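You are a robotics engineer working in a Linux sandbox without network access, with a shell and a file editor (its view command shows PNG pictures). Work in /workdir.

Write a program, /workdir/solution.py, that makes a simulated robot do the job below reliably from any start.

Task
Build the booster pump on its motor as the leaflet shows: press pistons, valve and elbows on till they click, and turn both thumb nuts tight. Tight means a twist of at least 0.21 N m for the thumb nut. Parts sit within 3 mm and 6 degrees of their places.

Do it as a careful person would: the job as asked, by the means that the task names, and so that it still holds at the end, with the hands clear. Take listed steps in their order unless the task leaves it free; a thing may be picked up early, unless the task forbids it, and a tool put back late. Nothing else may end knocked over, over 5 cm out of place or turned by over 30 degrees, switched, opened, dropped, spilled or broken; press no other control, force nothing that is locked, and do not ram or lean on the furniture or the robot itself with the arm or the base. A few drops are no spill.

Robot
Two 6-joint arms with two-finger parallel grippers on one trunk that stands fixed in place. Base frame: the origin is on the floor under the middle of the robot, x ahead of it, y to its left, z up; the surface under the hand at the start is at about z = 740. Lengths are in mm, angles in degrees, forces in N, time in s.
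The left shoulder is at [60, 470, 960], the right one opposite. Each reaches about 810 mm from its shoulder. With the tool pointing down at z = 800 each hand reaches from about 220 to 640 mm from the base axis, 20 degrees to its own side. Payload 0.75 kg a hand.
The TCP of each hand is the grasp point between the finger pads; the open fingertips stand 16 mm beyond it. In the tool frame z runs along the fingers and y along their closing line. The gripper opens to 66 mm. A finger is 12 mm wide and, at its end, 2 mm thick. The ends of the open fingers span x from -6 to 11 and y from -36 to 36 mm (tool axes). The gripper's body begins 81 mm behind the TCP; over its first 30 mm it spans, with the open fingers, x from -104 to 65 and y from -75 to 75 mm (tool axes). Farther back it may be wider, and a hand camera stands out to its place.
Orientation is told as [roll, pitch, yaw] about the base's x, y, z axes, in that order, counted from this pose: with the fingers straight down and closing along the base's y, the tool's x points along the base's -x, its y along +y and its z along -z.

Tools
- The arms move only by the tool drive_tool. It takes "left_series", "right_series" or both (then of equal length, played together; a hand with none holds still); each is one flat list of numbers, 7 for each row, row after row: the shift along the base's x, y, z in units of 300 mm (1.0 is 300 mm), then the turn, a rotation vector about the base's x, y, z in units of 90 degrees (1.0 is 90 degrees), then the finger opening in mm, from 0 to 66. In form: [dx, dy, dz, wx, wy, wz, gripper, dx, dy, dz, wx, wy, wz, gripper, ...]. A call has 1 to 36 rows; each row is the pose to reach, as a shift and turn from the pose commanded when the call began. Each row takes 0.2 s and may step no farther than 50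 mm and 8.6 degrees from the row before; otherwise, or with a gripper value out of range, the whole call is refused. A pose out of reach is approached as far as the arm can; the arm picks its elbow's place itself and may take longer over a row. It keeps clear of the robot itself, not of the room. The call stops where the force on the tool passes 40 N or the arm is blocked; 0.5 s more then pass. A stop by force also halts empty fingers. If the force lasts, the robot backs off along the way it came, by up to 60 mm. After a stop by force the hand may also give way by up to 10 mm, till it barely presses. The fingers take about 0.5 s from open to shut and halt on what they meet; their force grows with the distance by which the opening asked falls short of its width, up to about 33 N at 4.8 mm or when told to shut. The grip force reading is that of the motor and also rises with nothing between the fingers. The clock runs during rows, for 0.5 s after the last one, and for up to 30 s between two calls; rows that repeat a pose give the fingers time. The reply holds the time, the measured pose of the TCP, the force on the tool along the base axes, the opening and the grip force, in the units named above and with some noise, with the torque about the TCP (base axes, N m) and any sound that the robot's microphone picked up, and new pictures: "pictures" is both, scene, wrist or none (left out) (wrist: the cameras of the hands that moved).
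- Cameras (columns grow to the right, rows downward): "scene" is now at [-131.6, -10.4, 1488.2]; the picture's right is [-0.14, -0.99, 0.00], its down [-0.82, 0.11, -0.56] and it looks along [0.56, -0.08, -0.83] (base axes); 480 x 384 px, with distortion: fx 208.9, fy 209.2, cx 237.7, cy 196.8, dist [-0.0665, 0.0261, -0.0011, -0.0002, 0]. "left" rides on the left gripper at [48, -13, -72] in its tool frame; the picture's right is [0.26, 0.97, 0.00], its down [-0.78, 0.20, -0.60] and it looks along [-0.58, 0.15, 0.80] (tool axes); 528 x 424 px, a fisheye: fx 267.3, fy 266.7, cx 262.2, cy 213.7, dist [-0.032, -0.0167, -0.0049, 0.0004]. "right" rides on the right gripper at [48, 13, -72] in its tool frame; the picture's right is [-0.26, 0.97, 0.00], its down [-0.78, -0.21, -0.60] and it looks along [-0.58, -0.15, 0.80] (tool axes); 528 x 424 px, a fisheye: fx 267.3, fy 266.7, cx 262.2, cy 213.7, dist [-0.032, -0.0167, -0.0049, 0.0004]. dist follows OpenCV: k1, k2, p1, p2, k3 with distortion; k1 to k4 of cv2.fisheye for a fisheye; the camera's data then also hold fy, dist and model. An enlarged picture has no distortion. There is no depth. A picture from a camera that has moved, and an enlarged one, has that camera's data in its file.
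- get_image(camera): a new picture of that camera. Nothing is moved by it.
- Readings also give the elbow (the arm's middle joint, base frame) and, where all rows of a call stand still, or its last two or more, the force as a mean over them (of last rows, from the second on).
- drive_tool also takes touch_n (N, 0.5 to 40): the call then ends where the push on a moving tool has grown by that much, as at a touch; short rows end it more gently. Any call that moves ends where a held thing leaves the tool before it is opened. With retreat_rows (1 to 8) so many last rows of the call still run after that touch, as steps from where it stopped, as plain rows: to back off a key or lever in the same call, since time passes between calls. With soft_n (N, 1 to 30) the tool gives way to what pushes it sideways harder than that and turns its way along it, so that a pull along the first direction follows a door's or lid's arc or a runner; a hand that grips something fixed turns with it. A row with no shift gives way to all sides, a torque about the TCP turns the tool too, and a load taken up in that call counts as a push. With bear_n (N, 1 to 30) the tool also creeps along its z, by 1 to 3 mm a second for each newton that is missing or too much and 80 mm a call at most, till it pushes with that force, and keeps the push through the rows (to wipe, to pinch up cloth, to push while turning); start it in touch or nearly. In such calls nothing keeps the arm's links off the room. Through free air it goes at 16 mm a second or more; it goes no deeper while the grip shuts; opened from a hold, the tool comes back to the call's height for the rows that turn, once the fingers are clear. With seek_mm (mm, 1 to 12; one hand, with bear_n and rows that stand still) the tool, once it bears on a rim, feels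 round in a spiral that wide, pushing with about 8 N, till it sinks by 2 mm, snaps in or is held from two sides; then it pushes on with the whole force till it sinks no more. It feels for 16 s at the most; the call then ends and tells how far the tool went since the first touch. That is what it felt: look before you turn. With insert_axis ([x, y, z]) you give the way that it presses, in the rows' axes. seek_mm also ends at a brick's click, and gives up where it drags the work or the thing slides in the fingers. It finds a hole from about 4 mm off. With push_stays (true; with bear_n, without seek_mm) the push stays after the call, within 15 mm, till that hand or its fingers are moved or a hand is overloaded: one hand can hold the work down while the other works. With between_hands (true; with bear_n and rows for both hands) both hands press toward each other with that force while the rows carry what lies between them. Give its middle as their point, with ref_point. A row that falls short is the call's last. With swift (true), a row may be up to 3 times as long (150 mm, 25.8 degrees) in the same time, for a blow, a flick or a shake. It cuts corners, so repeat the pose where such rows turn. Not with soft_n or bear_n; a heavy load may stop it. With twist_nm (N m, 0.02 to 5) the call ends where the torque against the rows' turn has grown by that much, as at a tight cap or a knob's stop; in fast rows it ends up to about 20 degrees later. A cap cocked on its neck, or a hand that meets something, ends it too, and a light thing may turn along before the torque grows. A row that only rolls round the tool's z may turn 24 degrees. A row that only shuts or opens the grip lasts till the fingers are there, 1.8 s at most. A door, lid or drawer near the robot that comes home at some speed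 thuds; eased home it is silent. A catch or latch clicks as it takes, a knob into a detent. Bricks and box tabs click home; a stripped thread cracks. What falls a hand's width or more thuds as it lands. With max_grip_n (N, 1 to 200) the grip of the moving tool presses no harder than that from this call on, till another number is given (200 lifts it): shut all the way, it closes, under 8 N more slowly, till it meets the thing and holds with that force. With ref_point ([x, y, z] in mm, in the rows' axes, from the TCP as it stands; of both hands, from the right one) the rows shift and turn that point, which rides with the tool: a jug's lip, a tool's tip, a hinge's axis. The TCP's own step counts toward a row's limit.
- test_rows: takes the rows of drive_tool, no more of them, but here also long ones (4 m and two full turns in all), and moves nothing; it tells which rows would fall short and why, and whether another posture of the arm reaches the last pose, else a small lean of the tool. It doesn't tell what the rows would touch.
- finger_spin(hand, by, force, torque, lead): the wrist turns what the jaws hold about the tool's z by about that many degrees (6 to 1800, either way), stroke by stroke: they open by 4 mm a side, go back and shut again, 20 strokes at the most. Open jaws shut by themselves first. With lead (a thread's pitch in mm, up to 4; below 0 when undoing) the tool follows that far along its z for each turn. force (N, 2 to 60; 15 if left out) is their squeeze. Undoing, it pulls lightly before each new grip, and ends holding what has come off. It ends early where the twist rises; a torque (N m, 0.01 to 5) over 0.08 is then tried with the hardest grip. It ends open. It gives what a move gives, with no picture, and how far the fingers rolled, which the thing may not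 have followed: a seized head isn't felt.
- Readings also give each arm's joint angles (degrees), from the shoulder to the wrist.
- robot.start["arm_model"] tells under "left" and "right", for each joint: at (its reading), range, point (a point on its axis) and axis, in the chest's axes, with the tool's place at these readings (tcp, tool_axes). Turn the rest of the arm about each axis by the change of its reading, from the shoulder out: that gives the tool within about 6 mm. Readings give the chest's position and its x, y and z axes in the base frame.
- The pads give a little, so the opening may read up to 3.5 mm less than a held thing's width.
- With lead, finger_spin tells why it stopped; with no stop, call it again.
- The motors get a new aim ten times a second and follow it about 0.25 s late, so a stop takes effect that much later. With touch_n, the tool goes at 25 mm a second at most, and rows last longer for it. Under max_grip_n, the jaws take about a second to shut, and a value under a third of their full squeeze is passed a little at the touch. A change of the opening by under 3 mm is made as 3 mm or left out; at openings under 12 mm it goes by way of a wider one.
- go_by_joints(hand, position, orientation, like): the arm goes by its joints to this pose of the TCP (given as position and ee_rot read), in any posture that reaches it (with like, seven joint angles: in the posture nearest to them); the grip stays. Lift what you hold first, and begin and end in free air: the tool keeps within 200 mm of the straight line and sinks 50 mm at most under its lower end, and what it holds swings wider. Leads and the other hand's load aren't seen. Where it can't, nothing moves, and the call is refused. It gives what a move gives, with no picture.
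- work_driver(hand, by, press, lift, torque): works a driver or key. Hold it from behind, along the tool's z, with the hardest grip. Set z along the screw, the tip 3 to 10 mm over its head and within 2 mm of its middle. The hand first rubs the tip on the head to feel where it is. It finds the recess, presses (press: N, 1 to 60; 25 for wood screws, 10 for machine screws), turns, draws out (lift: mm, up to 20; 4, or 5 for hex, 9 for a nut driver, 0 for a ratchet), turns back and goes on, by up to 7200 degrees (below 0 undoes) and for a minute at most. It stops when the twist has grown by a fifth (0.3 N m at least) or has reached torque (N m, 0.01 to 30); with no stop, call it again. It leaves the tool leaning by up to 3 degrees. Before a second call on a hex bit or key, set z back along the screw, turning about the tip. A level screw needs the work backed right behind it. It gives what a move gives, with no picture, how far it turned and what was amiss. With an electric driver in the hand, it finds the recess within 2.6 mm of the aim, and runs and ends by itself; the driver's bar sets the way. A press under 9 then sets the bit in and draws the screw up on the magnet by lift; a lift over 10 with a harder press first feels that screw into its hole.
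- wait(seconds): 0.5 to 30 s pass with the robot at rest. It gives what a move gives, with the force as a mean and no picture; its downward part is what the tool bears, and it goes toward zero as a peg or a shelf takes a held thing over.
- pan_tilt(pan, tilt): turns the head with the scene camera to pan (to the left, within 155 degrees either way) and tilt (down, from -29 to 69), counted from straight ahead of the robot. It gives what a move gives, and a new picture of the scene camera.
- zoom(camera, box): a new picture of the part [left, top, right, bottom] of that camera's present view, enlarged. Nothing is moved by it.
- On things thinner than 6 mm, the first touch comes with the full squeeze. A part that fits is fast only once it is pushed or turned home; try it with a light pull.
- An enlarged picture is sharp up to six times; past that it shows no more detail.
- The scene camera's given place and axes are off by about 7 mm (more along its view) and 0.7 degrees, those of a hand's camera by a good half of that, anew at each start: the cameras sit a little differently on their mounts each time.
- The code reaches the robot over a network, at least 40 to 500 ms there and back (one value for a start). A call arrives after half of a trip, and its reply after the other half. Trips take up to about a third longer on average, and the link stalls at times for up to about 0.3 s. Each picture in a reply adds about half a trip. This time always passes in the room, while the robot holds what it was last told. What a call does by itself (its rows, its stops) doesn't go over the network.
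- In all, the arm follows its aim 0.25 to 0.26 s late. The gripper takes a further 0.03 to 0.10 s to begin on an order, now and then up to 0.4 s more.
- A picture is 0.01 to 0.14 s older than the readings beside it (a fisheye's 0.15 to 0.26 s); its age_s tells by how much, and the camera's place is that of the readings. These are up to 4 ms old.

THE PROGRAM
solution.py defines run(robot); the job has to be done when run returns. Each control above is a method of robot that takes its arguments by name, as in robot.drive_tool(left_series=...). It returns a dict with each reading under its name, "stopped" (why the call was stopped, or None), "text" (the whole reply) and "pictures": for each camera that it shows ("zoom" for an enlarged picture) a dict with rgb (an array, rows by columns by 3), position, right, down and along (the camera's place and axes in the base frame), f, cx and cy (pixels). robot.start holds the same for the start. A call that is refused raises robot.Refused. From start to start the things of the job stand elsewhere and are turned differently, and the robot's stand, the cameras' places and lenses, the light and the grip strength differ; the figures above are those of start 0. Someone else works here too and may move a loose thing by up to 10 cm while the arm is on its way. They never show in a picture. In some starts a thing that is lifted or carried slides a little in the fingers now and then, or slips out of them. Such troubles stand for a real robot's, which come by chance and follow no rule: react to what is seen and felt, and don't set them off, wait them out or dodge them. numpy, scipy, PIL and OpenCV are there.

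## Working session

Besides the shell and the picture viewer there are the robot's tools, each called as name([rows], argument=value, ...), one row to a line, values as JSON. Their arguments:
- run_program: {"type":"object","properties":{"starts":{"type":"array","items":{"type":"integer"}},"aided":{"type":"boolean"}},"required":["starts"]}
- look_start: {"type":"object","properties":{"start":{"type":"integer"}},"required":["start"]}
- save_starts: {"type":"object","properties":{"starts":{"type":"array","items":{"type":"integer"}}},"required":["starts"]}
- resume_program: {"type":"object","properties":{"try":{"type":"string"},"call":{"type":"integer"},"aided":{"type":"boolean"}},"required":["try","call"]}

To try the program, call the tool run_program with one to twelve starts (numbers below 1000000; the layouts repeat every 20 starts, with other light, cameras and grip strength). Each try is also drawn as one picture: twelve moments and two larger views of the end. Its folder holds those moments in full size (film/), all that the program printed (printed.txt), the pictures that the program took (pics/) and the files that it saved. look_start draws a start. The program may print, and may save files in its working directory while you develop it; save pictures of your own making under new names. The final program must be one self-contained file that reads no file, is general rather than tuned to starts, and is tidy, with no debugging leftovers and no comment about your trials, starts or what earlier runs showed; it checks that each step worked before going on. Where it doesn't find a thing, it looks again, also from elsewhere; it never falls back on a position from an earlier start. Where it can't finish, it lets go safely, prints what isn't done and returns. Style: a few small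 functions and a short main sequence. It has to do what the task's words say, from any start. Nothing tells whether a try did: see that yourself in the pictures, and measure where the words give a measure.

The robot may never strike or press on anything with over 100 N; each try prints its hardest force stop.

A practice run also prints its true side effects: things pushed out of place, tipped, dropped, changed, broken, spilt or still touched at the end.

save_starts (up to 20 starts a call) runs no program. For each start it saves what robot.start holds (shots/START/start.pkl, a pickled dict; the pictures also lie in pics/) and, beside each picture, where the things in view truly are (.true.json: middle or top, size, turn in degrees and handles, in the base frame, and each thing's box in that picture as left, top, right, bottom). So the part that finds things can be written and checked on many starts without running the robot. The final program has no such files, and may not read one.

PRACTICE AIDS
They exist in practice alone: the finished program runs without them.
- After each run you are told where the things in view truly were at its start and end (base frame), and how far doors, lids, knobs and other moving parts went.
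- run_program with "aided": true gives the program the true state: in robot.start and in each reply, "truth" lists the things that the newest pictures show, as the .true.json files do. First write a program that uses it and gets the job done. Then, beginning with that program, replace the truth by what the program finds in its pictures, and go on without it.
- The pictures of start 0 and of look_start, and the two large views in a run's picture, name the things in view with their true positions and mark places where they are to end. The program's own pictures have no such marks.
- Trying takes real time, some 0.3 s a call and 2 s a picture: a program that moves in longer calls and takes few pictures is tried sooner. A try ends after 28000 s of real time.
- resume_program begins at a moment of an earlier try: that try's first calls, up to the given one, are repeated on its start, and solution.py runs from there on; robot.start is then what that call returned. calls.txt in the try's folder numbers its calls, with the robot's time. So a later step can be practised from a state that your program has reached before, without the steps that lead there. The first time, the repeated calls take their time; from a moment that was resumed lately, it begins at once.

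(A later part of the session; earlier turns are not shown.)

```bash
cd /workdir; cat src/a_geometry.py src/b_parts.py src/d_belief.py
```

```text
"""Builds the booster pump on its motor in the order of the leaflet.

The parts are found by fitting their outlines to enlarged pictures. One Kalman filter holds
their poses together with the errors of the arms and the cameras. Lengths are in mm, angles
in degrees, forces in N.
"""
import collections
import functools
import itertools

import cv2
import numpy as np
from numpy.linalg import inv, norm, solve
from scipy.spatial import ConvexHull, KDTree
from scipy.spatial.transform import Rotation


class Trouble(Exception):
    """A step did not work."""


# ---------------------------------------------------------------- poses

def pose(rotation, position):
    T = np.eye(4)
    T[:3, :3], T[:3, 3] = rotation, position
    return T


def at(x=0, y=0, z=0, yaw=0):
    c, s = np.cos(np.radians(yaw)), np.sin(np.radians(yaw))
    return np.array([[c, -s, 0, x], [s, c, 0, y], [0, 0, 1, z], [0, 0, 0, 1.0]])


def pitched(angle):
    c, s = np.cos(np.radians(angle)), np.sin(np.radians(angle))
    return np.array([[c, 0, s, 0], [0, 1, 0, 0], [-s, 0, c, 0], [0, 0, 0, 1.0]])


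def rolled(angle):
    c, s = np.cos(np.radians(angle)), np.sin(np.radians(angle))
    return np.array([[1, 0, 0, 0], [0, c, -s, 0], [0, s, c, 0], [0, 0, 0, 1.0]])


def twist(v):
    """The pose of a shift and a rotation vector."""
    return pose(cv2.Rodrigues(np.radians(np.array(v[3:], float)))[0], v[:3])


def untwist(T):
    return np.r_[T[:3, 3], Rotation.from_matrix(T[:3, :3]).as_rotvec(degrees=True)]


def small(T):
    """Like untwist, for a pose that is hardly turned."""
    return np.r_[T[:3, 3], np.degrees([T[2, 1] - T[1, 2], T[0, 2] - T[2, 0], T[1, 0] - T[0, 1]]) / 2]


def carried(T):
    """Turns a small motion in a frame's axes into that of a frame which rides on it at T."""
    R, (x, y, z) = T[:3, :3].T, np.radians(T[:3, 3])
    return np.block([[R, R @ [[0, z, -y], [-z, 0, x], [y, -x, 0]]], [np.zeros((3, 3)), R]])


def moved(T, points):
    return np.asarray(points, float) @ T[:3, :3].T + T[:3, 3]


def yaw_of(T):
    return np.degrees(np.arctan2(T[1, 0] - T[0, 1], T[0, 0] + T[1, 1]))


def tilt_of(T):
    return np.degrees(np.arccos(np.clip(T[2, 2], -1, 1)))


def is_upright(T):
    return tilt_of(T) < 40


def wrap(angle, period=360):
    return (angle + period / 2) % period - period / 2


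def least(entries, default=None):
    """The entry that begins with the smallest number."""
    return min(entries, key=lambda entry: entry[0], default=default)


def corners_of(middle, half):
    return np.array(list(itertools.product(*zip(np.subtract(middle, half), np.add(middle, half)))))


def grid(middle, half, step):
    offsets = np.arange(-half, half + 1, step)
    return np.array(list(itertools.product(offsets, offsets))) + middle


def compass(step):
    angles = np.radians(np.arange(0, 360, step))
    return np.c_[np.cos(angles), np.sin(angles)]


# ---------------------------------------------------------------- shapes

class Solid:
    """A convex solid, given by its planes, with points and directions along its edges."""
    planes = None
    points = tangents = np.zeros((0, 3))

    def edges(self, eye):
        return self.points, self.tangents

    def distance(self, points):
        return (points @ self.planes[:, :3].T + self.planes[:, 3]).max(-1)

    def hides(self, points, eye, margin):
        if self.planes is None:
            return np.zeros(len(points), bool)
        a = points @ self.planes[:, :3].T + self.planes[:, 3] - margin
        b = self.planes[:, :3] @ eye + self.planes[:, 3] - margin
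        t = a / (a - b + 1e-12)
        return (b > 0).any() & ~((a > 0) & (b > 0)).any(1) & (np.where(a > 0, t, 0).max(1) < np.where(b > 0, t, 1).min(1))


class Hull(Solid):
    """The hull of some corners; lines are the pairs of corners that show as edges."""

    def __init__(self, corners, lines=()):
        self.skin = corners = np.array(corners, float)
        self.planes = np.unique(ConvexHull(corners).equations.round(6), axis=0)
        for i, j in lines:
            along = corners[j] - corners[i]
            count = int(np.ceil(norm(along) / 1.5))
            self.points = np.vstack([self.points, corners[i] + np.outer((np.arange(count) + .5) / count, along)])
            self.tangents = np.vstack([self.tangents, np.tile(along / norm(along), (count, 1))])


class Prism(Solid):
    """An outline drawn out from one height to another.

    shown names the edges to look for: t for the top rim, b for the bottom rim, s for the sides.
    """

    def __init__(self, outline, low, high, shown="tbs", place=np.eye(4), step=2.0):
        self.outline, self.shown, self.place, sides = outline, shown, place, compass(10)
        self.heights = low + (high - low) * (lambda n: (np.arange(n) + .5) / n)(max(2, round((high - low) / step)))
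        rim, along = self.along_rim(step)
        levels = [z for letter, z in (("t", high), ("b", low)) if letter in shown]
        if levels:
            self.points = moved(place, np.vstack([np.c_[rim, np.full(len(rim), z)] for z in levels]))
            self.tangents = np.tile(np.c_[along, np.zeros(len(rim))], (len(levels), 1)) @ place[:3, :3].T
        levels = np.linspace(low, high, 2 + int((high - low) / 6))
        self.skin = moved(place, np.vstack([np.c_[rim, np.full(len(rim), z)] for z in levels]))
        if high > low:
            walls = np.c_[sides, np.zeros(len(sides)), -(self.outline @ sides.T).max(0)]
            self.planes = np.vstack([walls, [0, 0, 1, -high], [0, 0, -1, low]]) @ inv(place)

    def along_rim(self, step):
        loop = np.vstack([self.outline, self.outline[:1]])
        length = np.r_[0, np.cumsum(norm(np.diff(loop, axis=0), axis=1))]
        count = max(8, round(length[-1] / step))
        stations = (np.arange(count) + .5) * length[-1] / count
        before, rim, after = (np.stack([np.interp((stations + d) % length[-1], length, c) for c in loop.T], 1)
                              for d in (-.2, 0, .2))
        return rim, (after - before) / norm(after - before, axis=1)[:, None]

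    def edges(self, eye):
        if "s" not in self.shown:
            return self.points, self.tangents
        rays = self.outline - moved(inv(self.place), eye)[:2]
        ahead = rays.mean(0)
        bearing = np.arctan2(rays @ [-ahead[1], ahead[0]], rays @ ahead)
        sides = [[*self.outline[i], z] for i in (bearing.argmin(), bearing.argmax()) for z in self.heights]
        return (np.vstack([self.points, moved(self.place, sides)]),
                np.vstack([self.tangents, np.tile(self.place[:3, 2], (len(sides), 1))]))


class Screen(Solid):
    """A solid at a pose, which only hides what is behind it."""

    def __init__(self, solid, T):
        self.planes = None if solid.planes is None else solid.planes @ inv(T)


def rounded(discs):
    """The outline round some discs (x, y, radius)."""
    discs, rays = np.array(discs, float), compass(2)
    outer = discs[np.argmax(rays @ discs[:, :2].T + discs[:, 2], 1)]
    return outer[:, :2] + outer[:, 2:] * rays


def rod(radius, low, high, shown="tbs", x=0, y=0, **more):
    return Prism(rounded([(x, y, radius)]), low, high, shown, **{"step": 1.2 if radius < 15 else 2.0, **more})


def ring(radius, z, x=0, y=0, **more):
    return rod(radius, z, z, "t", x, y, **more)


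def box(xs, ys, zs):
    return Hull(list(itertools.product(xs, ys, zs)))


# ---------------------------------------------------------------- the parts and the gripper

TABLE_Z, TRAY_DEPTH, STAND_HEIGHT = 740, 4, 12
FLANGE_Z = TABLE_Z + 111.4
STUDS, STUD_TIP = (-42, 42), 73.5
OVAL = rounded([(0, 0, 28)] + [(x, 0, 10) for x in STUDS])
FLUTED = compass(360 / 28) * np.tile([1, .945], 14)[:, None]
PEGS = [(10.8 * x, 10.8 * y) for x in (-1, 1) for y in (-1, 1)]
SPIGOTS = (-17, 17)
WHITE, PALE, GREY, DARK, BLACK = (228, 232, 232), (165, 170, 172), (108, 110, 108), (64, 68, 72), (46, 48, 51)
ORANGE, YELLOW, BRASS, RED = (180, 97, 35), (175, 148, 34), (117, 92, 27), (145, 46, 42)
BLUE, NAVY = (62, 115, 200), (50, 85, 140)
ON_SIDE, ON_TOP = pitched(90), pitched(180)
SIDEWAYS = at(z=24.1) @ ON_SIDE


def plate(height, shown="tb"):
    return [Prism(OVAL, 0, height, shown)] + [ring(3.6, height, x) for x in STUDS]


Hold = collections.namedtuple("Hold", "cost frame width")


def across(width, headings=(0,), x=0, y=0):
    """Holds across something round at x, y. A hold's frame has its y along the fingers' closing line."""
    return [Hold(0, at(x, y, 0, heading), width) for heading in headings]


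def waisted(width=56, walls=(0,)):
    """Holds across a plate's middle or the walls there."""
    return [Hold((heading / 25) ** 2, at(yaw=heading) @ at(0, wall), width) for heading in range(-21, 22, 7) for wall in walls]


class Kind:
    """What is known of a sort of part. Its origin is the middle of its underside.

    period: the turn after which it is the same again (0: round)
    paint: pairs of a colour and the points that have it
    holds, grip_z: where it can be held, and how low
    stands: how far above the table it lies at first
    tipped: the turns in which it may come to lie after a fall
    clicks, soft: whether it snaps on, and whether it is of rubber
    """

    def __init__(self, name, solids, period, paint, holds=(), grip_z=0, stands=TRAY_DEPTH, tipped=(), clicks=False, soft=False):
        self.name, self.solids, self.period, self.paint, self.holds = name, solids, period, paint, holds
        self.grip_z, self.stands, self.clicks, self.soft = grip_z, stands, clicks, soft
        self.skin = np.vstack([s.skin for s in solids if s.planes is not None])
        self.radius = norm(self.skin[:, :2], axis=1).max()
        self.bottom, self.height = self.skin[:, 2].min(), self.skin[:, 2].max()
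        self.middle, self.is_plate = np.array([0, 0, self.height / 2]), self.radius > max(STUDS)
        self.attitudes = [np.eye(4)] + [at(z=-moved(turn, self.skin)[:, 2].min()) @ turn for turn in tipped]

    def headings(self, attitude, step):
        """The turns about the vertical that tell an attitude's poses apart."""
        return np.arange(0, (self.period or 1) if abs(attitude[2, 2]) > .9 else 360, step)


def spots(radius, z, x=0, y=0):
    return np.c_[compass(45) * radius + [x, y], np.full(8, z + .5)]


def lobes(z):
    return np.vstack([spots(4, z, 31), spots(4, z, -31)])


MOTOR = Kind("motor", [
    Prism(OVAL, -7.8, 0, "tb"), rod(35, -16.2, -8.5, "tb"), rod(33.4, -94.3, -16.2, "s", step=4),
    Prism(rounded([(78 * x, 58.7 * y, 1) for x in (-1, 1) for y in (-1, 1)]), -111, -101.4, "t", step=5),
    rod(3.9, 0, 10, "bs"), ring(2.9, 10.7),
    *(s for x in STUDS for s in (rod(2.75, 0, 57, "s", x, step=2), rod(3, 57, STUD_TIP - 1, "s", x),
                                 ring(2, STUD_TIP, x), ring(3.65, 0, x), rod(3.8, -101, -98, "t", x * 1.567)))],
    180, [(PALE, lobes(0)), (DARK, spots(50, -101))], stands=FLANGE_Z - TABLE_Z)
BEARING = Kind("cam bearing", [rod(12, 0, 11.3, "bs"), *(ring(r, 11.7) for r in (11.4, 10.16, 7.22, 4.27))],
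               0, [(GREY, spots(6, 9))], across(24), 3, tipped=[ON_SIDE])
WOBBLE = Kind("wobble plate", [rod(20.5, 0, 15.7), ring(12.1, 0),
                               *(ring(r, 15.9, x * 1.025, y * 1.025) for x, y in PEGS for r in (2, 4.1))],
              90, [(ORANGE, spots(9, 12))], across(41, range(0, 90, 15)), 4, tipped=[ON_SIDE, ON_TOP])
HOUSING = Kind("drive housing", [*plate(19.6), ring(21.85, 19.6)], 180, [(WHITE, lobes(20))], waisted(), 6)
DIAPHRAGM = Kind("diaphragm", [*plate(3, "t"), *(rod(2.6, 3, 8.5, "tbs", x, y) for x, y in PEGS)],
                 180, [(DARK, np.vstack([lobes(3), spots(5, 3)]))], across(5.6, range(0, 360, 15), *PEGS[0]), 3.3,
                 stands=STAND_HEIGHT, soft=True)
PISTON = Kind("piston", [rod(7, 0, 9.2, "bs"), ring(6.4, 9.8), ring(2.7, 0)], 0, [(YELLOW, spots(3.5, 7))], across(14), 4,
              tipped=[ON_SIDE, ON_TOP], clicks=True)
VALVE_PLATE = Kind("valve plate", [*plate(15), rod(2.9, 15, 20, "bs"), *(ring(1.5, 15, x, y) for x, y in 17 * compass(30))],
                   180, [(WHITE, lobes(15)), (WHITE, spots(11, 15))], waisted(), 4)
VALVE = Kind("outlet valve", [rod(11, 0, 1.2, "t"), rod(6.45, 1.2, 10.7, "ts"), ring(5.55, 11.5), ring(3, 0)],
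             0, [(RED, spots(3.5, 8))], across(12.9), 3.5, tipped=[pitched(115)], clicks=True, soft=True)
GASKET = Kind("head gasket", [*plate(2, "t"), ring(21.8, 2)], 180, [(BLUE, lobes(2))], waisted(6.2, (-24.9, 24.9)), -2.5,
              stands=STAND_HEIGHT, soft=True)
HEAD = Kind("pump head", [*plate(17.8), *(s for y in SPIGOTS for s in (
    rod(10.6, 17.8, 23.3, "t", 0, y), rod(4.75, 23.3, 35.5, "bs", 0, y), ring(2.6, 37, 0, y)))],
    180, [(BLACK, lobes(18)), (GREY, np.vstack([spots(7.5, 23, 0, y) for y in SPIGOTS]))], waisted(), 5)
NUT = Kind("thumb nut", [Prism(14.5 * FLUTED, 4.45, 13.4, "bs", step=1.1), rod(8.5, 0, 4.45, ""), ring(3.15, 0),
                         Prism(13.93 * FLUTED, 14, 14, "t", step=1.1), ring(3.15, 14)],
           360 / 14, [(BRASS, spots(9, 11))], across(28.4), 4, tipped=[ON_SIDE, ON_TOP])
ELBOW = Kind("elbow", [rod(8.3, .4, 3.5, "b"), rod(9.97, 3.5, 32.1), ring(7.85, 34.2), rod(9.5, 8, 24.6, "ts", place=SIDEWAYS),
                       rod(7.4, 24.6, 28.1, "t", place=SIDEWAYS), ring(4.8, 28.1, place=SIDEWAYS)],
             360, [(PALE, np.vstack([spots(4, 30), spots(3, 30, 17)])), (NAVY, moved(SIDEWAYS, spots(7.8, 26.3)[4:6]))],
             across(20, (0, 180)) + [hold._replace(cost=2) for hold in across(38.1, (-90, 90), 9)], 20,
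             tipped=[ON_SIDE @ at(yaw=-90), ON_SIDE @ at(yaw=90), ON_TOP], clicks=True)

TIP = at(3.3, 0, 16.3)
FINGER = [(-4.9, 0, 0), (4.85, 0, 0), (4.8, 1.8, 0), (-4.9, 1.75, 0),
          (-18.85, 3.8, -36), (11.85, 3.8, -36), (11.85, 17.9, -36), (-18.85, 17.8, -36)]
FINGER_BASE = [(x, y, z) for x in (-33, 22) for y, z in ((6, -72), (29, -72), (7, -96), (28, -96))]
PALM = [box((-35, 28), (-76, 76), (-130, -85)), box((-120, -35), (-24, 24), (-160, -98)),
        box((28, 62), (-26, 26), (-110, -84)), box((-42, 30), (-32, 32), (-230, -130))]


def ajar(width):
    """The opening at which the fingers are just clear of something."""
    return max(width + 3.5, 13)


@functools.lru_cache(256)
def gripper(opening):
    """The gripper's solids; its origin is the middle between the fingertips."""
    lines = [(0, 1), (1, 2), (2, 3), (0, 4), (1, 5), (2, 6), (3, 7)]
    solids = []
    for side in (-1, 1):
        tip, base = ((np.array(c) + [0, opening / 2, 0]) * [1, side, 1] for c in (FINGER, FINGER_BASE))
        solids += [Hull(tip, lines), Hull(np.vstack([tip[4:], base]))]
    return solids + PALM


# ---------------------------------------------------------------- where things are

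def spread(shift, turn):
    """Standard deviations of a pose; each is one number or three."""
    return np.r_[np.broadcast_to(shift, 3), np.broadcast_to(turn, 3)].astype(float)


class Belief:
    """A Kalman filter of the errors of all frames, six numbers for each."""

    def __init__(self):
        self.frames, self.cov = [], np.zeros((0, 0))

    def add(self, frame):
        self.frames.append(frame)
        self.cov = np.pad(self.cov, (0, 6))
        return slice(len(self.cov) - 6, len(self.cov))

    def learn(self, H, information, pull):
        """Takes in a measurement of H times the errors; pull is its information times its value."""
        cross = self.cov @ H.T
        gain = cross @ inv(np.eye(6) + information @ H @ cross)
        step = gain @ pull
        self.cov -= gain @ information @ cross.T
        self.cov = (self.cov + self.cov.T) / 2 + np.diag((.04 * step) ** 2)
        for frame in self.frames:
            frame.correct(step[frame.slot])


class Frame:
    """A pose in a parent frame, or in the room."""

    def __init__(self, belief, parent, local, doubt):
        self.belief, self.slot = belief, belief.add(self)
        self.put(parent, local, doubt)

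    def put(self, parent, local, doubt):
        self.parent, self.local = parent, local
        self.belief.cov[self.slot] = self.belief.cov[:, self.slot] = 0
        self.loosen(doubt)

    @property
    def T(self):
        return self.parent.T @ self.local if self.parent else self.local

    def jacobian(self):
        J = carried(self.local) @ self.parent.jacobian() if self.parent else np.zeros((6, len(self.belief.cov)))
        J[:, self.slot] += np.eye(6)
        return J

    def correct(self, step):
        self.local = self.local @ twist(step)

    def seen_from(self, other):
        """This frame's pose in another one, and how that depends on the errors."""
        if other is None:
            return self.T, self.jacobian()
        T = inv(other.T) @ self.T
        return T, self.jacobian() - carried(T) @ other.jacobian()

    def loosen(self, doubt):
        self.belief.cov[self.slot, self.slot] += np.diag(doubt ** 2)

    def ride_on(self, parent):
        self.local, H = self.seen_from(parent)
        self.parent, cov = parent, self.belief.cov
        cov[self.slot] = H @ cov
        cov[:, self.slot] = cov @ H.T

    def expect(self, other, T, doubt):
        """Takes in that this frame lies at about T in another one."""
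        present, H = self.seen_from(other)
        information = np.diag(doubt ** -2)
        self.belief.learn(H, information, information @ untwist(inv(present) @ T))


class Joints(Frame):
    """The true pose of a tool. Its errors are the offsets of the joints' readings."""

    def __init__(self, belief, linkage):
        super().__init__(belief, None, None, spread(1, (3, 2.5, 2.5)))
        self.linkage, self.read, self.offsets = linkage, np.zeros(6), np.zeros(6)

    @property
    def T(self):
        return self.linkage.forward(self.read + self.offsets)

    def jacobian(self):
        J = np.zeros((6, len(self.belief.cov)))
        J[:, self.slot] = self.linkage.jacobian(self.read + self.offsets)
        return J

    def correct(self, step):
        self.offsets = self.offsets + step


class Flex(Frame):
    """What the offsets do not explain. It changes as the arm moves."""
    DOUBT = spread(.6, .15)

    def __init__(self, belief, parent):
        super().__init__(belief, parent, np.eye(4), self.DOUBT)

    def fade(self, travel):
        kept = np.exp(-travel / 80)
        self.local = twist(kept * untwist(self.local))
        self.belief.cov[self.slot] *= kept
        self.belief.cov[:, self.slot] *= kept
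        self.loosen(self.DOUBT * np.sqrt(1 - kept ** 2))


class Part(Frame):
    def __init__(self, belief, kind):
        super().__init__(belief, None, np.eye(4), spread(0, 0))
        self.kind, self.solids, self.strayed = kind, kind.solids, False

    def loosen(self, doubt, along=(0, 0, 0)):
        """Adds doubt along the room's axes, and along a vector."""
        axes = np.kron(np.eye(2), self.T[:3, :3].T) @ np.c_[np.diag(doubt), [*along, 0, 0, 0]]
        self.belief.cov[self.slot, self.slot] += axes @ axes.T


class Fingers(Frame):
    def __init__(self, belief, parent):
        super().__init__(belief, parent, TIP, spread(.7, .2))
        self.opening = 66

    @property
    def solids(self):
        return gripper(round(self.opening, 1))
```

```bash
cd /workdir; cat src/e_vision.py src/g_rig.py
```

```text
# ---------------------------------------------------------------- pictures

def camera_pose(data):
    axes = np.array([data["right"], data["down"], data["along"]]).T
    return pose(Rotation.from_matrix(axes).as_matrix(), data["position"])


class Picture:
    """A picture without distortion, and how well shapes fit it. Poses are in the camera's frame."""
    WAYS = compass(22.5)[:8]

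    def __init__(self, rgb, f, cx, cy):
        self.f, self.middle = f, np.array([cx, cy])
        self.image = cv2.GaussianBlur(rgb.astype(np.float32), (0, 0), .7)
        self.size = np.array(rgb.shape[1::-1])
        self.maps = {}

    def pixels(self, points):
        return points[..., :2] / points[..., 2:] * self.f + self.middle

    def sample(self, uv):
        uv = uv.astype(np.float32)
        return cv2.remap(self.image, uv[..., 0], uv[..., 1], cv2.INTER_CUBIC, borderMode=cv2.BORDER_REPLICATE)

    def in_view(self, points, T, solids, others, border=4):
        """Which points of a shape at T are in the picture and hidden neither by it nor by others."""
        ahead, eye = moved(T, points), inv(T)[:3, 3]
        uv = self.pixels(ahead)
        seen = (ahead[:, 2] > 15) & ((uv > border) & (uv < self.size - 1 - border)).all(1)
        for solid in solids:
            seen[seen] = ~solid.hides(points[seen], eye, -.25)
        for place, shape, margin in others:
            back = inv(place)
            for solid in shape:
                seen[seen] = ~solid.hides(moved(back, ahead[seen]), back[:3, 3], margin)
        return seen

    def outline(self, solids, T, others=(), border=4):
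        """The points and directions of the edges in view."""
        points, tangents = (np.vstack(each) for each in zip(*(s.edges(inv(T)[:3, 3]) for s in solids)))
        seen = self.in_view(points, T, solids, others, border)
        return points[seen], tangents[seen]

    def project(self, points, tangents, T):
        uv = self.pixels(moved(T, points))
        along = self.pixels(moved(T, points + .05 * tangents)) - uv
        return uv, along[:, ::-1] * [1, -1] / (norm(along, axis=1)[:, None] + 1e-12)

    def nearest_edges(self, uv, normals, reach):
        """How far along each normal an edge lies, and how strong it is."""
        steps = np.arange(-reach - 1.5, reach + 1.6, .5)
        line, aside = uv[:, None] + steps[:, None] * normals[:, None], (normals[:, ::-1] * [1.2, -1.2])[:, None]
        left, middle, right = (self.sample(line + k * aside) for k in (-1, 0, 1))
        profile = (left + middle + right) / 3
        slope = norm(profile[:, 2:] - profile[:, :-2], axis=2)
        before, peak, after, steps = slope[:, :-2], slope[:, 1:-1], slope[:, 2:], steps[2:-2]
        is_edge = (peak >= before) & (peak > after) & (peak > 2.5) & (peak > .7 * norm(left - right, axis=2)[:, 2:-2])
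        merit = is_edge * np.sqrt(peak) * np.exp(-1.5 * (steps / reach) ** 2)
        best = np.arange(len(uv)), merit.argmax(1)
        bulge = np.minimum(before - 2 * peak + after, -1e-6)[best]
        return steps[best[1]] + np.clip(.25 * (before - after)[best] / bulge, -.5, .5), (peak * is_edge)[best]

    def edge_maps(self, shrink):
        """For each of eight ways: how much the shrunk picture has an edge across it."""
        if shrink not in self.maps:
            image = cv2.GaussianBlur(self.image, (0, 0), .5 * shrink)[::shrink, ::shrink]
            gx, gy = cv2.Sobel(image, -1, 1, 0) / 8, cv2.Sobel(image, -1, 0, 1) / 8
            slopes = np.array([norm(gx * c + gy * s, axis=2) for c, s in self.WAYS], np.float32)
            nearby = cv2.GaussianBlur(slopes.max(0), (0, 0), 2)
            clear = np.clip((slopes - np.roll(slopes, 4, 0)) / (nearby + 3), 0, 1)
            self.maps[shrink] = [np.pad(cv2.GaussianBlur(m, (0, 0), .8), 100, constant_values=.1) for m in clear]
        return self.maps[shrink]

    def colour_map(self, colour, shrink):
        if (colour, shrink) not in self.maps:
            self.maps[colour, shrink] = np.pad(likeness(self.image[::shrink, ::shrink], colour), 100)
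        return self.maps[colour, shrink]

    def shifted(self, maps, uv, reach, shrink):
        """The mean of the maps, each at its pixel, for all shifts up to reach; gives the shifts too."""
        r = int(min(np.ceil(reach / shrink), 48))
        corners = np.clip((uv / shrink).round().astype(int), -50, self.size // shrink + 50) + 100 - r
        total = np.zeros((2 * r + 1, 2 * r + 1), np.float32)
        for values, (x, y) in zip(maps, corners.tolist()):
            total += values[y:y + 2 * r + 1, x:x + 2 * r + 1]
        return np.dstack(np.mgrid[-r:r + 1, -r:r + 1][::-1]) * shrink, total / len(uv)

    def shifted_edges(self, points, tangents, T, reach, shrink):
        uv, normals = self.project(points, tangents, T)
        maps = self.edge_maps(shrink)
        return self.shifted([maps[way] for way in np.abs(normals @ self.WAYS.T).argmax(1)], uv, reach, shrink)

    def shifted_paint(self, paint, T, reach, shrink):
        return np.mean([self.shifted(itertools.repeat(self.colour_map(colour, shrink)), self.pixels(moved(T, points)),
                                     reach, shrink)[1] for colour, points in paint], 0)

    def slopes(self, points, T):
        """How the pixels of some points move with the pose."""
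        return np.stack([self.pixels(moved(T @ twist(step), points)) - self.pixels(moved(T, points))
                         for step in np.eye(6) * 1e-3], -1) * 1e3

    def guesses(self, solids, T, cov, others):
        """The likeliest poses near T, from random ones each shifted over the picture."""
        points, tangents = self.outline(solids, T, others, border=-20)
        if len(points) < 12:
            return []
        points, tangents = (a[::1 + len(points) // 150] for a in (points, tangents))
        slopes = self.slopes(points, T)
        H = slopes.mean(0)
        scatter = H @ cov @ H.T + np.eye(2)
        gain = cov @ H.T @ inv(scatter)
        rest = cov - gain @ H @ cov
        reach, warp = 3.5 * np.sqrt(np.trace(scatter)), np.sqrt(np.einsum("nij,jk,nik->", slopes, rest, slopes) / len(points))
        shrink = int(np.clip(max(reach / 48, warp / 4, self.f / T[2, 3] / 4) + .7, 1, 6))
        random, found = np.random.default_rng(0), []
        for i in range(int(np.clip(6 * (warp / shrink) ** 2, 1, 120))):
            step = random.multivariate_normal(np.zeros(6), rest, check_valid="ignore") * (i > 0)
            shifts, scores = self.shifted_edges(points, tangents, T @ twist(step), reach, shrink)
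            scores -= .006 * ((shifts @ inv(scatter)) * shifts).sum(2)
            for _ in range(2):
                best = np.unravel_index(scores.argmax(), scores.shape)
                found.append((scores[best], T @ twist(step + gain @ shifts[best])))
                scores[norm(shifts - shifts[best], axis=2) < 3.5 * shrink] = -1
        found.sort(key=lambda each: -each[0])
        return [(guess, 3 * shrink) for score, guess in found[:6] if score > .7 * found[0][0]]

    def refine(self, solids, start, reach, T, cov, others=()):
        """Fits a shape's edges from a start; T and cov are what is known beforehand."""
        prior, pose_now = inv(cov + 1e-6 * np.eye(6)), start
        close = max(1, .2 * self.f / T[2, 3])
        for turn, reach in enumerate(np.geomspace(max(reach, 2.5 * close), 2 * close, 6)):
            if turn % 3 == 0:
                points, tangents = self.outline(solids, pose_now, others)
            if len(points) < 12:
                return Fit(T, 0, 0, None, None)
            uv, normals = self.project(points, tangents, pose_now)
            offsets, strength = self.nearest_edges(uv, normals, reach)
            J, step = np.einsum("ni,nij->nj", normals, self.slopes(points, pose_now)), np.zeros(6)
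            away = untwist(inv(T) @ pose_now)
            for _ in range(4):
                miss = offsets - J @ step
                weight = np.minimum(strength / 12, 1) / (1 + (miss / (.3 * reach)) ** 2) ** 2 / close ** 2
                step = solve(J.T * weight @ J + prior, J.T @ (weight * offsets) - prior @ away)
            pose_now = pose_now @ twist(step)
        share, information = np.mean((strength > 0) & (abs(miss) < close)), J.T * weight @ J
        surprise = (away + step) @ prior @ (away + step)
        pull = information @ away + J.T @ (weight * offsets)
        return Fit(pose_now, share, share - .004 * surprise, *self.temper(information, pull, points, pose_now))

    def temper(self, information, pull, points, T):
        """Allows for the shapes being slightly off, which tells most along the line of sight."""
        middle = points.mean(0)
        size = 2 * np.sqrt(points.var(0).sum())
        sight = inv(T)[:3, 3] - middle
        errors = np.c_[np.diag(spread(.08, 8 / size + .03)), np.r_[sight * .25 / size, 0, 0, 0]]
        errors = carried(at(*-middle)) @ errors
        softer = inv(np.eye(6) + information @ errors @ errors.T)
        return softer @ information, softer @ pull

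    def fit(self, solids, T, cov, others=()):
        fits = [self.refine(solids, guess, reach, T, cov, others) for guess, reach in self.guesses(solids, T, cov, others)]
        return max(fits, key=lambda fit: fit.merit, default=Fit(T, 0, 0, None, None))

    def colours(self, points, T):
        return self.sample(self.pixels(moved(T, points))[None])[0]

    def painted(self, paint, T, others=()):
        """How well the colours of a part at T are there, from 0 to 1."""
        shown = [(colour, points[self.in_view(points, T, (), others)]) for colour, points in paint]
        return np.mean([np.median(likeness(self.colours(points, T), colour)) for colour, points in shown if len(points)] or 0)


def likeness(rgb, colour):
    red, green, blue = np.moveaxis(np.log((np.maximum(rgb, 0) + 8) / np.add(colour, 8)), -1, 0)
    return 1 / (1 + ((red - green) / .25) ** 2 + ((green - blue) / .35) ** 2 + (green / .6) ** 2)


Fit = collections.namedtuple("Fit", "T share merit information pull")


def stitched(tiles):
    """One picture from several enlargements by a camera that stood still."""
    f = min(tile["f"] for tile in tiles)
    lows = np.array([-np.array([t["cx"], t["cy"]]) * f / t["f"] for t in tiles])
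    highs = lows + [np.array(t["rgb"].shape[1::-1]) * f / t["f"] for t in tiles]
    middle, size = -lows.min(0), np.ptp(np.vstack([lows, highs]), axis=0).astype(int).tolist()
    total = 0
    for tile, low in zip(tiles, lows):
        fade = np.outer(*(np.bartlett(n) for n in tile["rgb"].shape[:2]))[..., None] ** 2
        warp = np.c_[np.eye(2) * f / tile["f"], low + middle]
        total = total + cv2.warpAffine(np.dstack([tile["rgb"] * fade, fade]), warp, size)
    return Picture(total[..., :3] / (total[..., 3:] + 1e-12), f, *middle)


def search(picture, camera, kind, attitude, level, place, extent, doubt):
    """Where a kind of part may lie in an attitude, in a rectangle at a level: scores and fits."""
    view, z = inv(camera), level + attitude[2, 3]
    scale = picture.f / moved(view, [*place, z])[2]
    shrink = int(np.clip(scale * np.interp(kind.radius, (7, 50), (.9, 1.6)) + .5, 1, 6))
    cells = [middle + half * ((np.arange(n) + .5) * 2 / n - 1)
             for middle, half, n in zip(place, extent, np.ceil(np.divide(extent, 35 * shrink / scale)))]
    step, found, kept = np.interp(kind.radius, (20, 50), (15, 7.5)), [], []
    for x, y, yaw in itertools.product(*cells, kind.headings(attitude, step)):
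        T = view @ at(x, y, level, yaw) @ attitude
        points, tangents = picture.outline(kind.solids, T, border=-80)
        if len(points) < 12:
            continue
        shifts, scores = picture.shifted_edges(*(a[::1 + len(points) // 100] for a in (points, tangents)), T, 999, shrink)
        scores *= picture.shifted_paint(kind.paint, T, 999, shrink)
        peaks = np.flatnonzero(scores == cv2.dilate(scores, np.ones((9, 9))))
        for i in peaks[np.argsort(-scores.flat[peaks])[:5]]:
            ray = camera[:3, :3] @ [*(picture.pixels(T[:3, 3]) + shifts.reshape(-1, 2)[i] - picture.middle), picture.f]
            found.append((scores.flat[i], camera[:2, 3] + ray[:2] * (z - camera[2, 3]) / ray[2], yaw))
    period = kind.headings(attitude, 1)[-1] + 1
    for score, spot, yaw in sorted(found, key=lambda each: -each[0])[:400]:
        if len(kept) < 14 and all(norm(spot - other) > 10 or abs(wrap(yaw - turn, period)) > 25 for other, turn in kept):
            kept.append((spot, yaw))
    fits = [picture.fit(kind.solids, view @ at(*spot, level, yaw) @ attitude, np.diag(doubt ** 2)) for spot, yaw in kept]
    return [(fit.share * picture.painted(kind.paint, fit.T), fit) for fit in fits]
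# ---------------------------------------------------------------- seeing

KIT = [MOTOR, BEARING, WOBBLE, HOUSING, DIAPHRAGM, *[PISTON] * 4, VALVE_PLATE, VALVE, GASKET, HEAD, *[NUT, ELBOW] * 2]
BENCH = (470, -50), (250, 510)


class Rig:
    """The robot, with all that it believes of itself and the parts."""

    def __init__(self, robot):
        self.robot, self.belief = robot, Belief()
        self.left, self.right = self.arms = Arm(self, "left"), Arm(self, "right")
        self.neck = Frame(self.belief, None, camera_pose(robot.start["pictures"]["scene"]), spread(0, 0))
        self.scene = Camera(self, "scene", self.neck, np.eye(4), spread((6, 6, 9), .6))
        self.parts, self.lost = [], [Part(self.belief, kind) for kind in KIT]
        self.motor = self.lost[0]
        self.clutter, self.label, self.clicked = None, 0, False
        self.doubted, self.missed = [], []

    def call(self, tool, **arguments):
        try:
            reply = getattr(self.robot, tool)(**arguments)
        except self.robot.Refused as refusal:
            raise Trouble(f"{tool} was refused: {refusal}")
        if "left_position" in reply:
            for arm in self.arms:
                arm.take(reply)
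        self.clicked |= any(sound in str(reply.get("heard")) for sound in ("snap", "click"))
        return reply

    def other(self, arm):
        return self.left if arm is self.right else self.right

    def lose(self, part, how):
        """Gives up what is known of a part's place, and ends the attempt."""
        if part in self.parts:
            part.ride_on(None)
            self.parts.remove(part)
            self.lost.append(part)
            self.doubted.append(part.T[:3, 3])
        raise Trouble(f"the {part.kind.name} {how}")

    def regain(self, part):
        self.lost.remove(part)
        self.parts.append(part)

    def mounted(self):
        return [part for part in self.parts if isinstance(part.parent, Part)]

    def hiders(self, camera, thing, besides=()):
        """What may stand between a camera and a thing."""
        view, place = inv(camera.T), thing.T[:3, 3]
        return [(view @ other.T, other.solids, .8 if isinstance(other, Fingers) else -.25)
                for other in self.parts + [arm.fingers for arm in self.arms]
                if other not in (thing, *besides) and norm(other.T[:3, 3] - place) < (400 if isinstance(other, Fingers) else 130)]

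    def locate(self, picture, camera, thing):
        """Fits a thing to a picture and takes that in, if it fits."""
        (T, H), riders = thing.seen_from(camera), self.mounted() if thing is self.motor else []
        solids = thing.solids + [Screen(solid, inv(thing.T) @ part.T) for part in riders for solid in part.solids]
        fit = picture.fit(solids, T, H @ self.belief.cov @ H.T + np.diag(spread(.1, .05) ** 2), self.hiders(camera, thing, riders))
        fits = fit.merit >= (.4 if isinstance(thing, Fingers) else .5)
        if fits:
            self.belief.learn(H, fit.information, fit.pull)
        return fits

    def around(self, camera, part):
        """Points round where a camera expects a part, the wider the more that is in doubt."""
        H = part.seen_from(camera)[1][:3]
        half = part.kind.radius + 2 + 2 * np.sqrt(np.trace(H @ self.belief.cov @ H.T))
        return moved(part.T, np.vstack([np.c_[compass(45) * half, np.full(8, z)] for z in (part.kind.bottom, part.kind.height)]))

    def look(self, camera, part, *doubts):
        """Looks at a part, allowing for one more doubt each time, till it fits."""
        for doubt in doubts:
            part.loosen(doubt)
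            if self.locate(camera.picture(self.around(camera, part)), camera, part):
                return True
        return False


def spot_parts(rig, picture, camera, kinds, place, extent, strayed=False):
    """Searches a picture for parts of some kinds; yields each new one's kind and its pose in the camera's frame."""
    view, doubt, found = inv(camera.T), spread(6, 8) if strayed else spread(4, (1, 1, 5)), []
    for kind in kinds:
        level = TABLE_Z + (TRAY_DEPTH if strayed else kind.stands)
        for attitude in kind.attitudes if strayed else [np.eye(4)]:
            found += [(score * .8 ** sum(norm(moved(camera.T, fit.T[:3, 3]) - spot) < 15 for spot in rig.doubted), kind, fit.T)
                      for score, fit in search(picture, camera.T, kind, attitude, level, place, extent, doubt)]
    taken = []
    for score, kind, T in sorted(found, key=lambda each: -each[0]):
        known = [moved(view @ part.T, part.kind.middle) for part in rig.parts if part.kind.is_plate == kind.is_plate]
        middle, known = moved(T, kind.middle), known + [point for other, point in taken if other is kind]
        if score > .3 and all(norm(np.cross(middle, point)) > min(kind.radius, 12) * norm(point) for point in known):
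            taken.append((kind, middle))
            yield kind, T


def adopt(rig, picture, camera, part, T):
    """Takes in that a part lies where a picture shows it."""
    part.put(camera, T, spread(1.5, 2))
    part.loosen(spread(0, 0), .02 * (part.T - camera.T)[:3, 3])
    rig.locate(picture, camera, part)
    part.ride_on(None)


def views(rig):
    """Pictures of the bench from one place after another, each with its camera and the area to search."""
    for turned in (False, True):
        for arm in rig.arms:
            park(rig, arm)
        if turned:
            rig.neck.local = camera_pose(rig.call("pan_tilt", pan=-4, tilt=50)["pictures"]["scene"])
        yield rig.scene.panorama(corners_of((*BENCH[0], TABLE_Z + 25), (*BENCH[1], 25))), rig.scene, *BENCH
    for (arm, side), y in itertools.product(((rig.right, -1), (rig.left, 1)), (290, 50)):
        place = np.add(rig.motor.T[:2, 3] if rig.motor in rig.parts else BENCH[0], (-20, side * y))
        view_from(rig, arm, (*place, TABLE_Z), 0, (5, 15, 25, 35), (380, 450, 520))
        yield arm.camera.panorama(corners_of((*place, TABLE_Z), (150, 150, 0))), arm.camera, place, (150, 150)


def find(rig):
    """Searches for the parts as they are laid out, the motor first, till all are found or no view is left."""
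    for picture, camera, place, extent in views(rig):
        for kinds in ({MOTOR}, set(KIT) - {MOTOR}):
            for kind, T in spot_parts(rig, picture, camera, kinds & {part.kind for part in rig.lost}, place, extent):
                part = next((part for part in rig.lost if part.kind is kind), None)
                if part:
                    rig.regain(part)
                    adopt(rig, picture, camera, part, T)
                    upright = at(*part.T[:2, 3], TABLE_Z + kind.stands, yaw_of(part.T))
                    part.expect(None, upright, spread((999, 999, .5), (.15, .15, 999)))
        if camera is rig.scene and rig.motor in rig.parts:
            rig.label += label_side(picture, camera, rig.motor)
            rig.clutter = clutter(picture, camera, rig.motor)
        if not rig.lost:
            return
    if rig.motor in rig.lost:
        raise Trouble("the motor is not to be seen")


def examine(rig, part, spot):
    """Has a close look from two sides at a place where a lost part may lie; tells whether it does."""
    arm, kind = min(rig.arms, key=lambda arm: norm(spot - arm.linkage.shoulder)), part.kind
    stance = (10, 20, 30, 40), np.array([190, 240, 300]) + kind.radius
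    view_from(rig, arm, spot, -30, *stance)
    picture = arm.camera.picture(corners_of(spot, np.add(max(kind.radius, kind.height), (12, 12, 0))), 0)
    for _, T in spot_parts(rig, picture, arm.camera, {kind}, spot[:2], (10, 10), strayed=True):
        adopt(rig, picture, arm.camera, part, T)
        view_from(rig, arm, spot, 30, *stance)
        return rig.look(arm.camera, part, spread(1, 2))
    return False


def recover(rig, part):
    """Searches for a part that is not where it was, however it may lie now."""
    part.strayed = True
    for picture, camera, place, extent in views(rig):
        found = spot_parts(rig, picture, camera, {part.kind}, place, extent, strayed=True)
        for spot in [moved(camera.T @ T, part.kind.middle) for _, T in found][:3]:
            if examine(rig, part, spot):
                return rig.regain(part)
            rig.doubted.append(spot)
    raise Trouble(f"the {part.kind.name} is not to be seen")


def clutter(picture, camera, motor):
    """The points of the table that do not look like the mat on which the motor stands."""
    view, points = inv(camera.T), grid(motor.T[:2, 3], 280, 5)
    around_base = moved(motor.T, np.c_[compass(10) * (105, 85), np.full(36, MOTOR.bottom)])
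    mat = np.median(picture.colours(around_base, view), 0)
    return points[likeness(picture.colours(np.c_[points, np.full(len(points), TABLE_Z)], view), mat) < .35]


def label_side(picture, camera, motor):
    """Evidence that the label is on the motor's -y side (above 0) or opposite (below 0)."""
    T, votes = motor.seen_from(camera)[0], 0
    eye = inv(T)[:2, 3]
    for side, angle in itertools.product((-1, 1), np.radians(np.arange(-36, 37, 6))):
        outward = side * np.array([np.sin(angle), -np.cos(angle)])
        points = np.array([[*outward * 33.8, z] for z in (-38, -44, -60, -66, -78, -84)])
        if outward @ eye > .5 * norm(eye) and picture.in_view(points, T, motor.solids, ()).all():
            light = picture.colours(points, T).mean(1) + 10
            votes += side * np.clip(np.log(np.median(light[:4]) / light[4:].mean()) - .45, -.45, .45)
    return votes


def calibrate(rig, arm):
    """Learns the errors of an arm and its camera from the motor and the hand's own fingers."""
    camera, motor, seen = arm.camera, rig.motor, 0
    rig.locate(camera.picture(moved(arm.fingers.T, corners_of((0, 0, -14), (12, 42, 18)))), camera, arm.fingers)
    for turn, leans in ((0, (20, 30, 40, 50)), (-35, (5, 15, 25, 40, 55)), (35, (25, 35, 45, 55)), (0, (45, 55)),
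                        (20, (10, 25, 40, 55))):
        view_from(rig, arm, motor.T[:3, 3], turn, leans, (270, 320, 380, 450))
        picture = camera.picture(rig.around(camera, motor), 0)
        if rig.locate(picture, camera, motor):
            seen += 1
            rig.label += label_side(picture, camera, motor)
        if seen == 4:
            break
    if seen < 3:
        rig.label = 0
        rig.lose(motor, f"is not where the {arm.side} hand's camera expects it")
```

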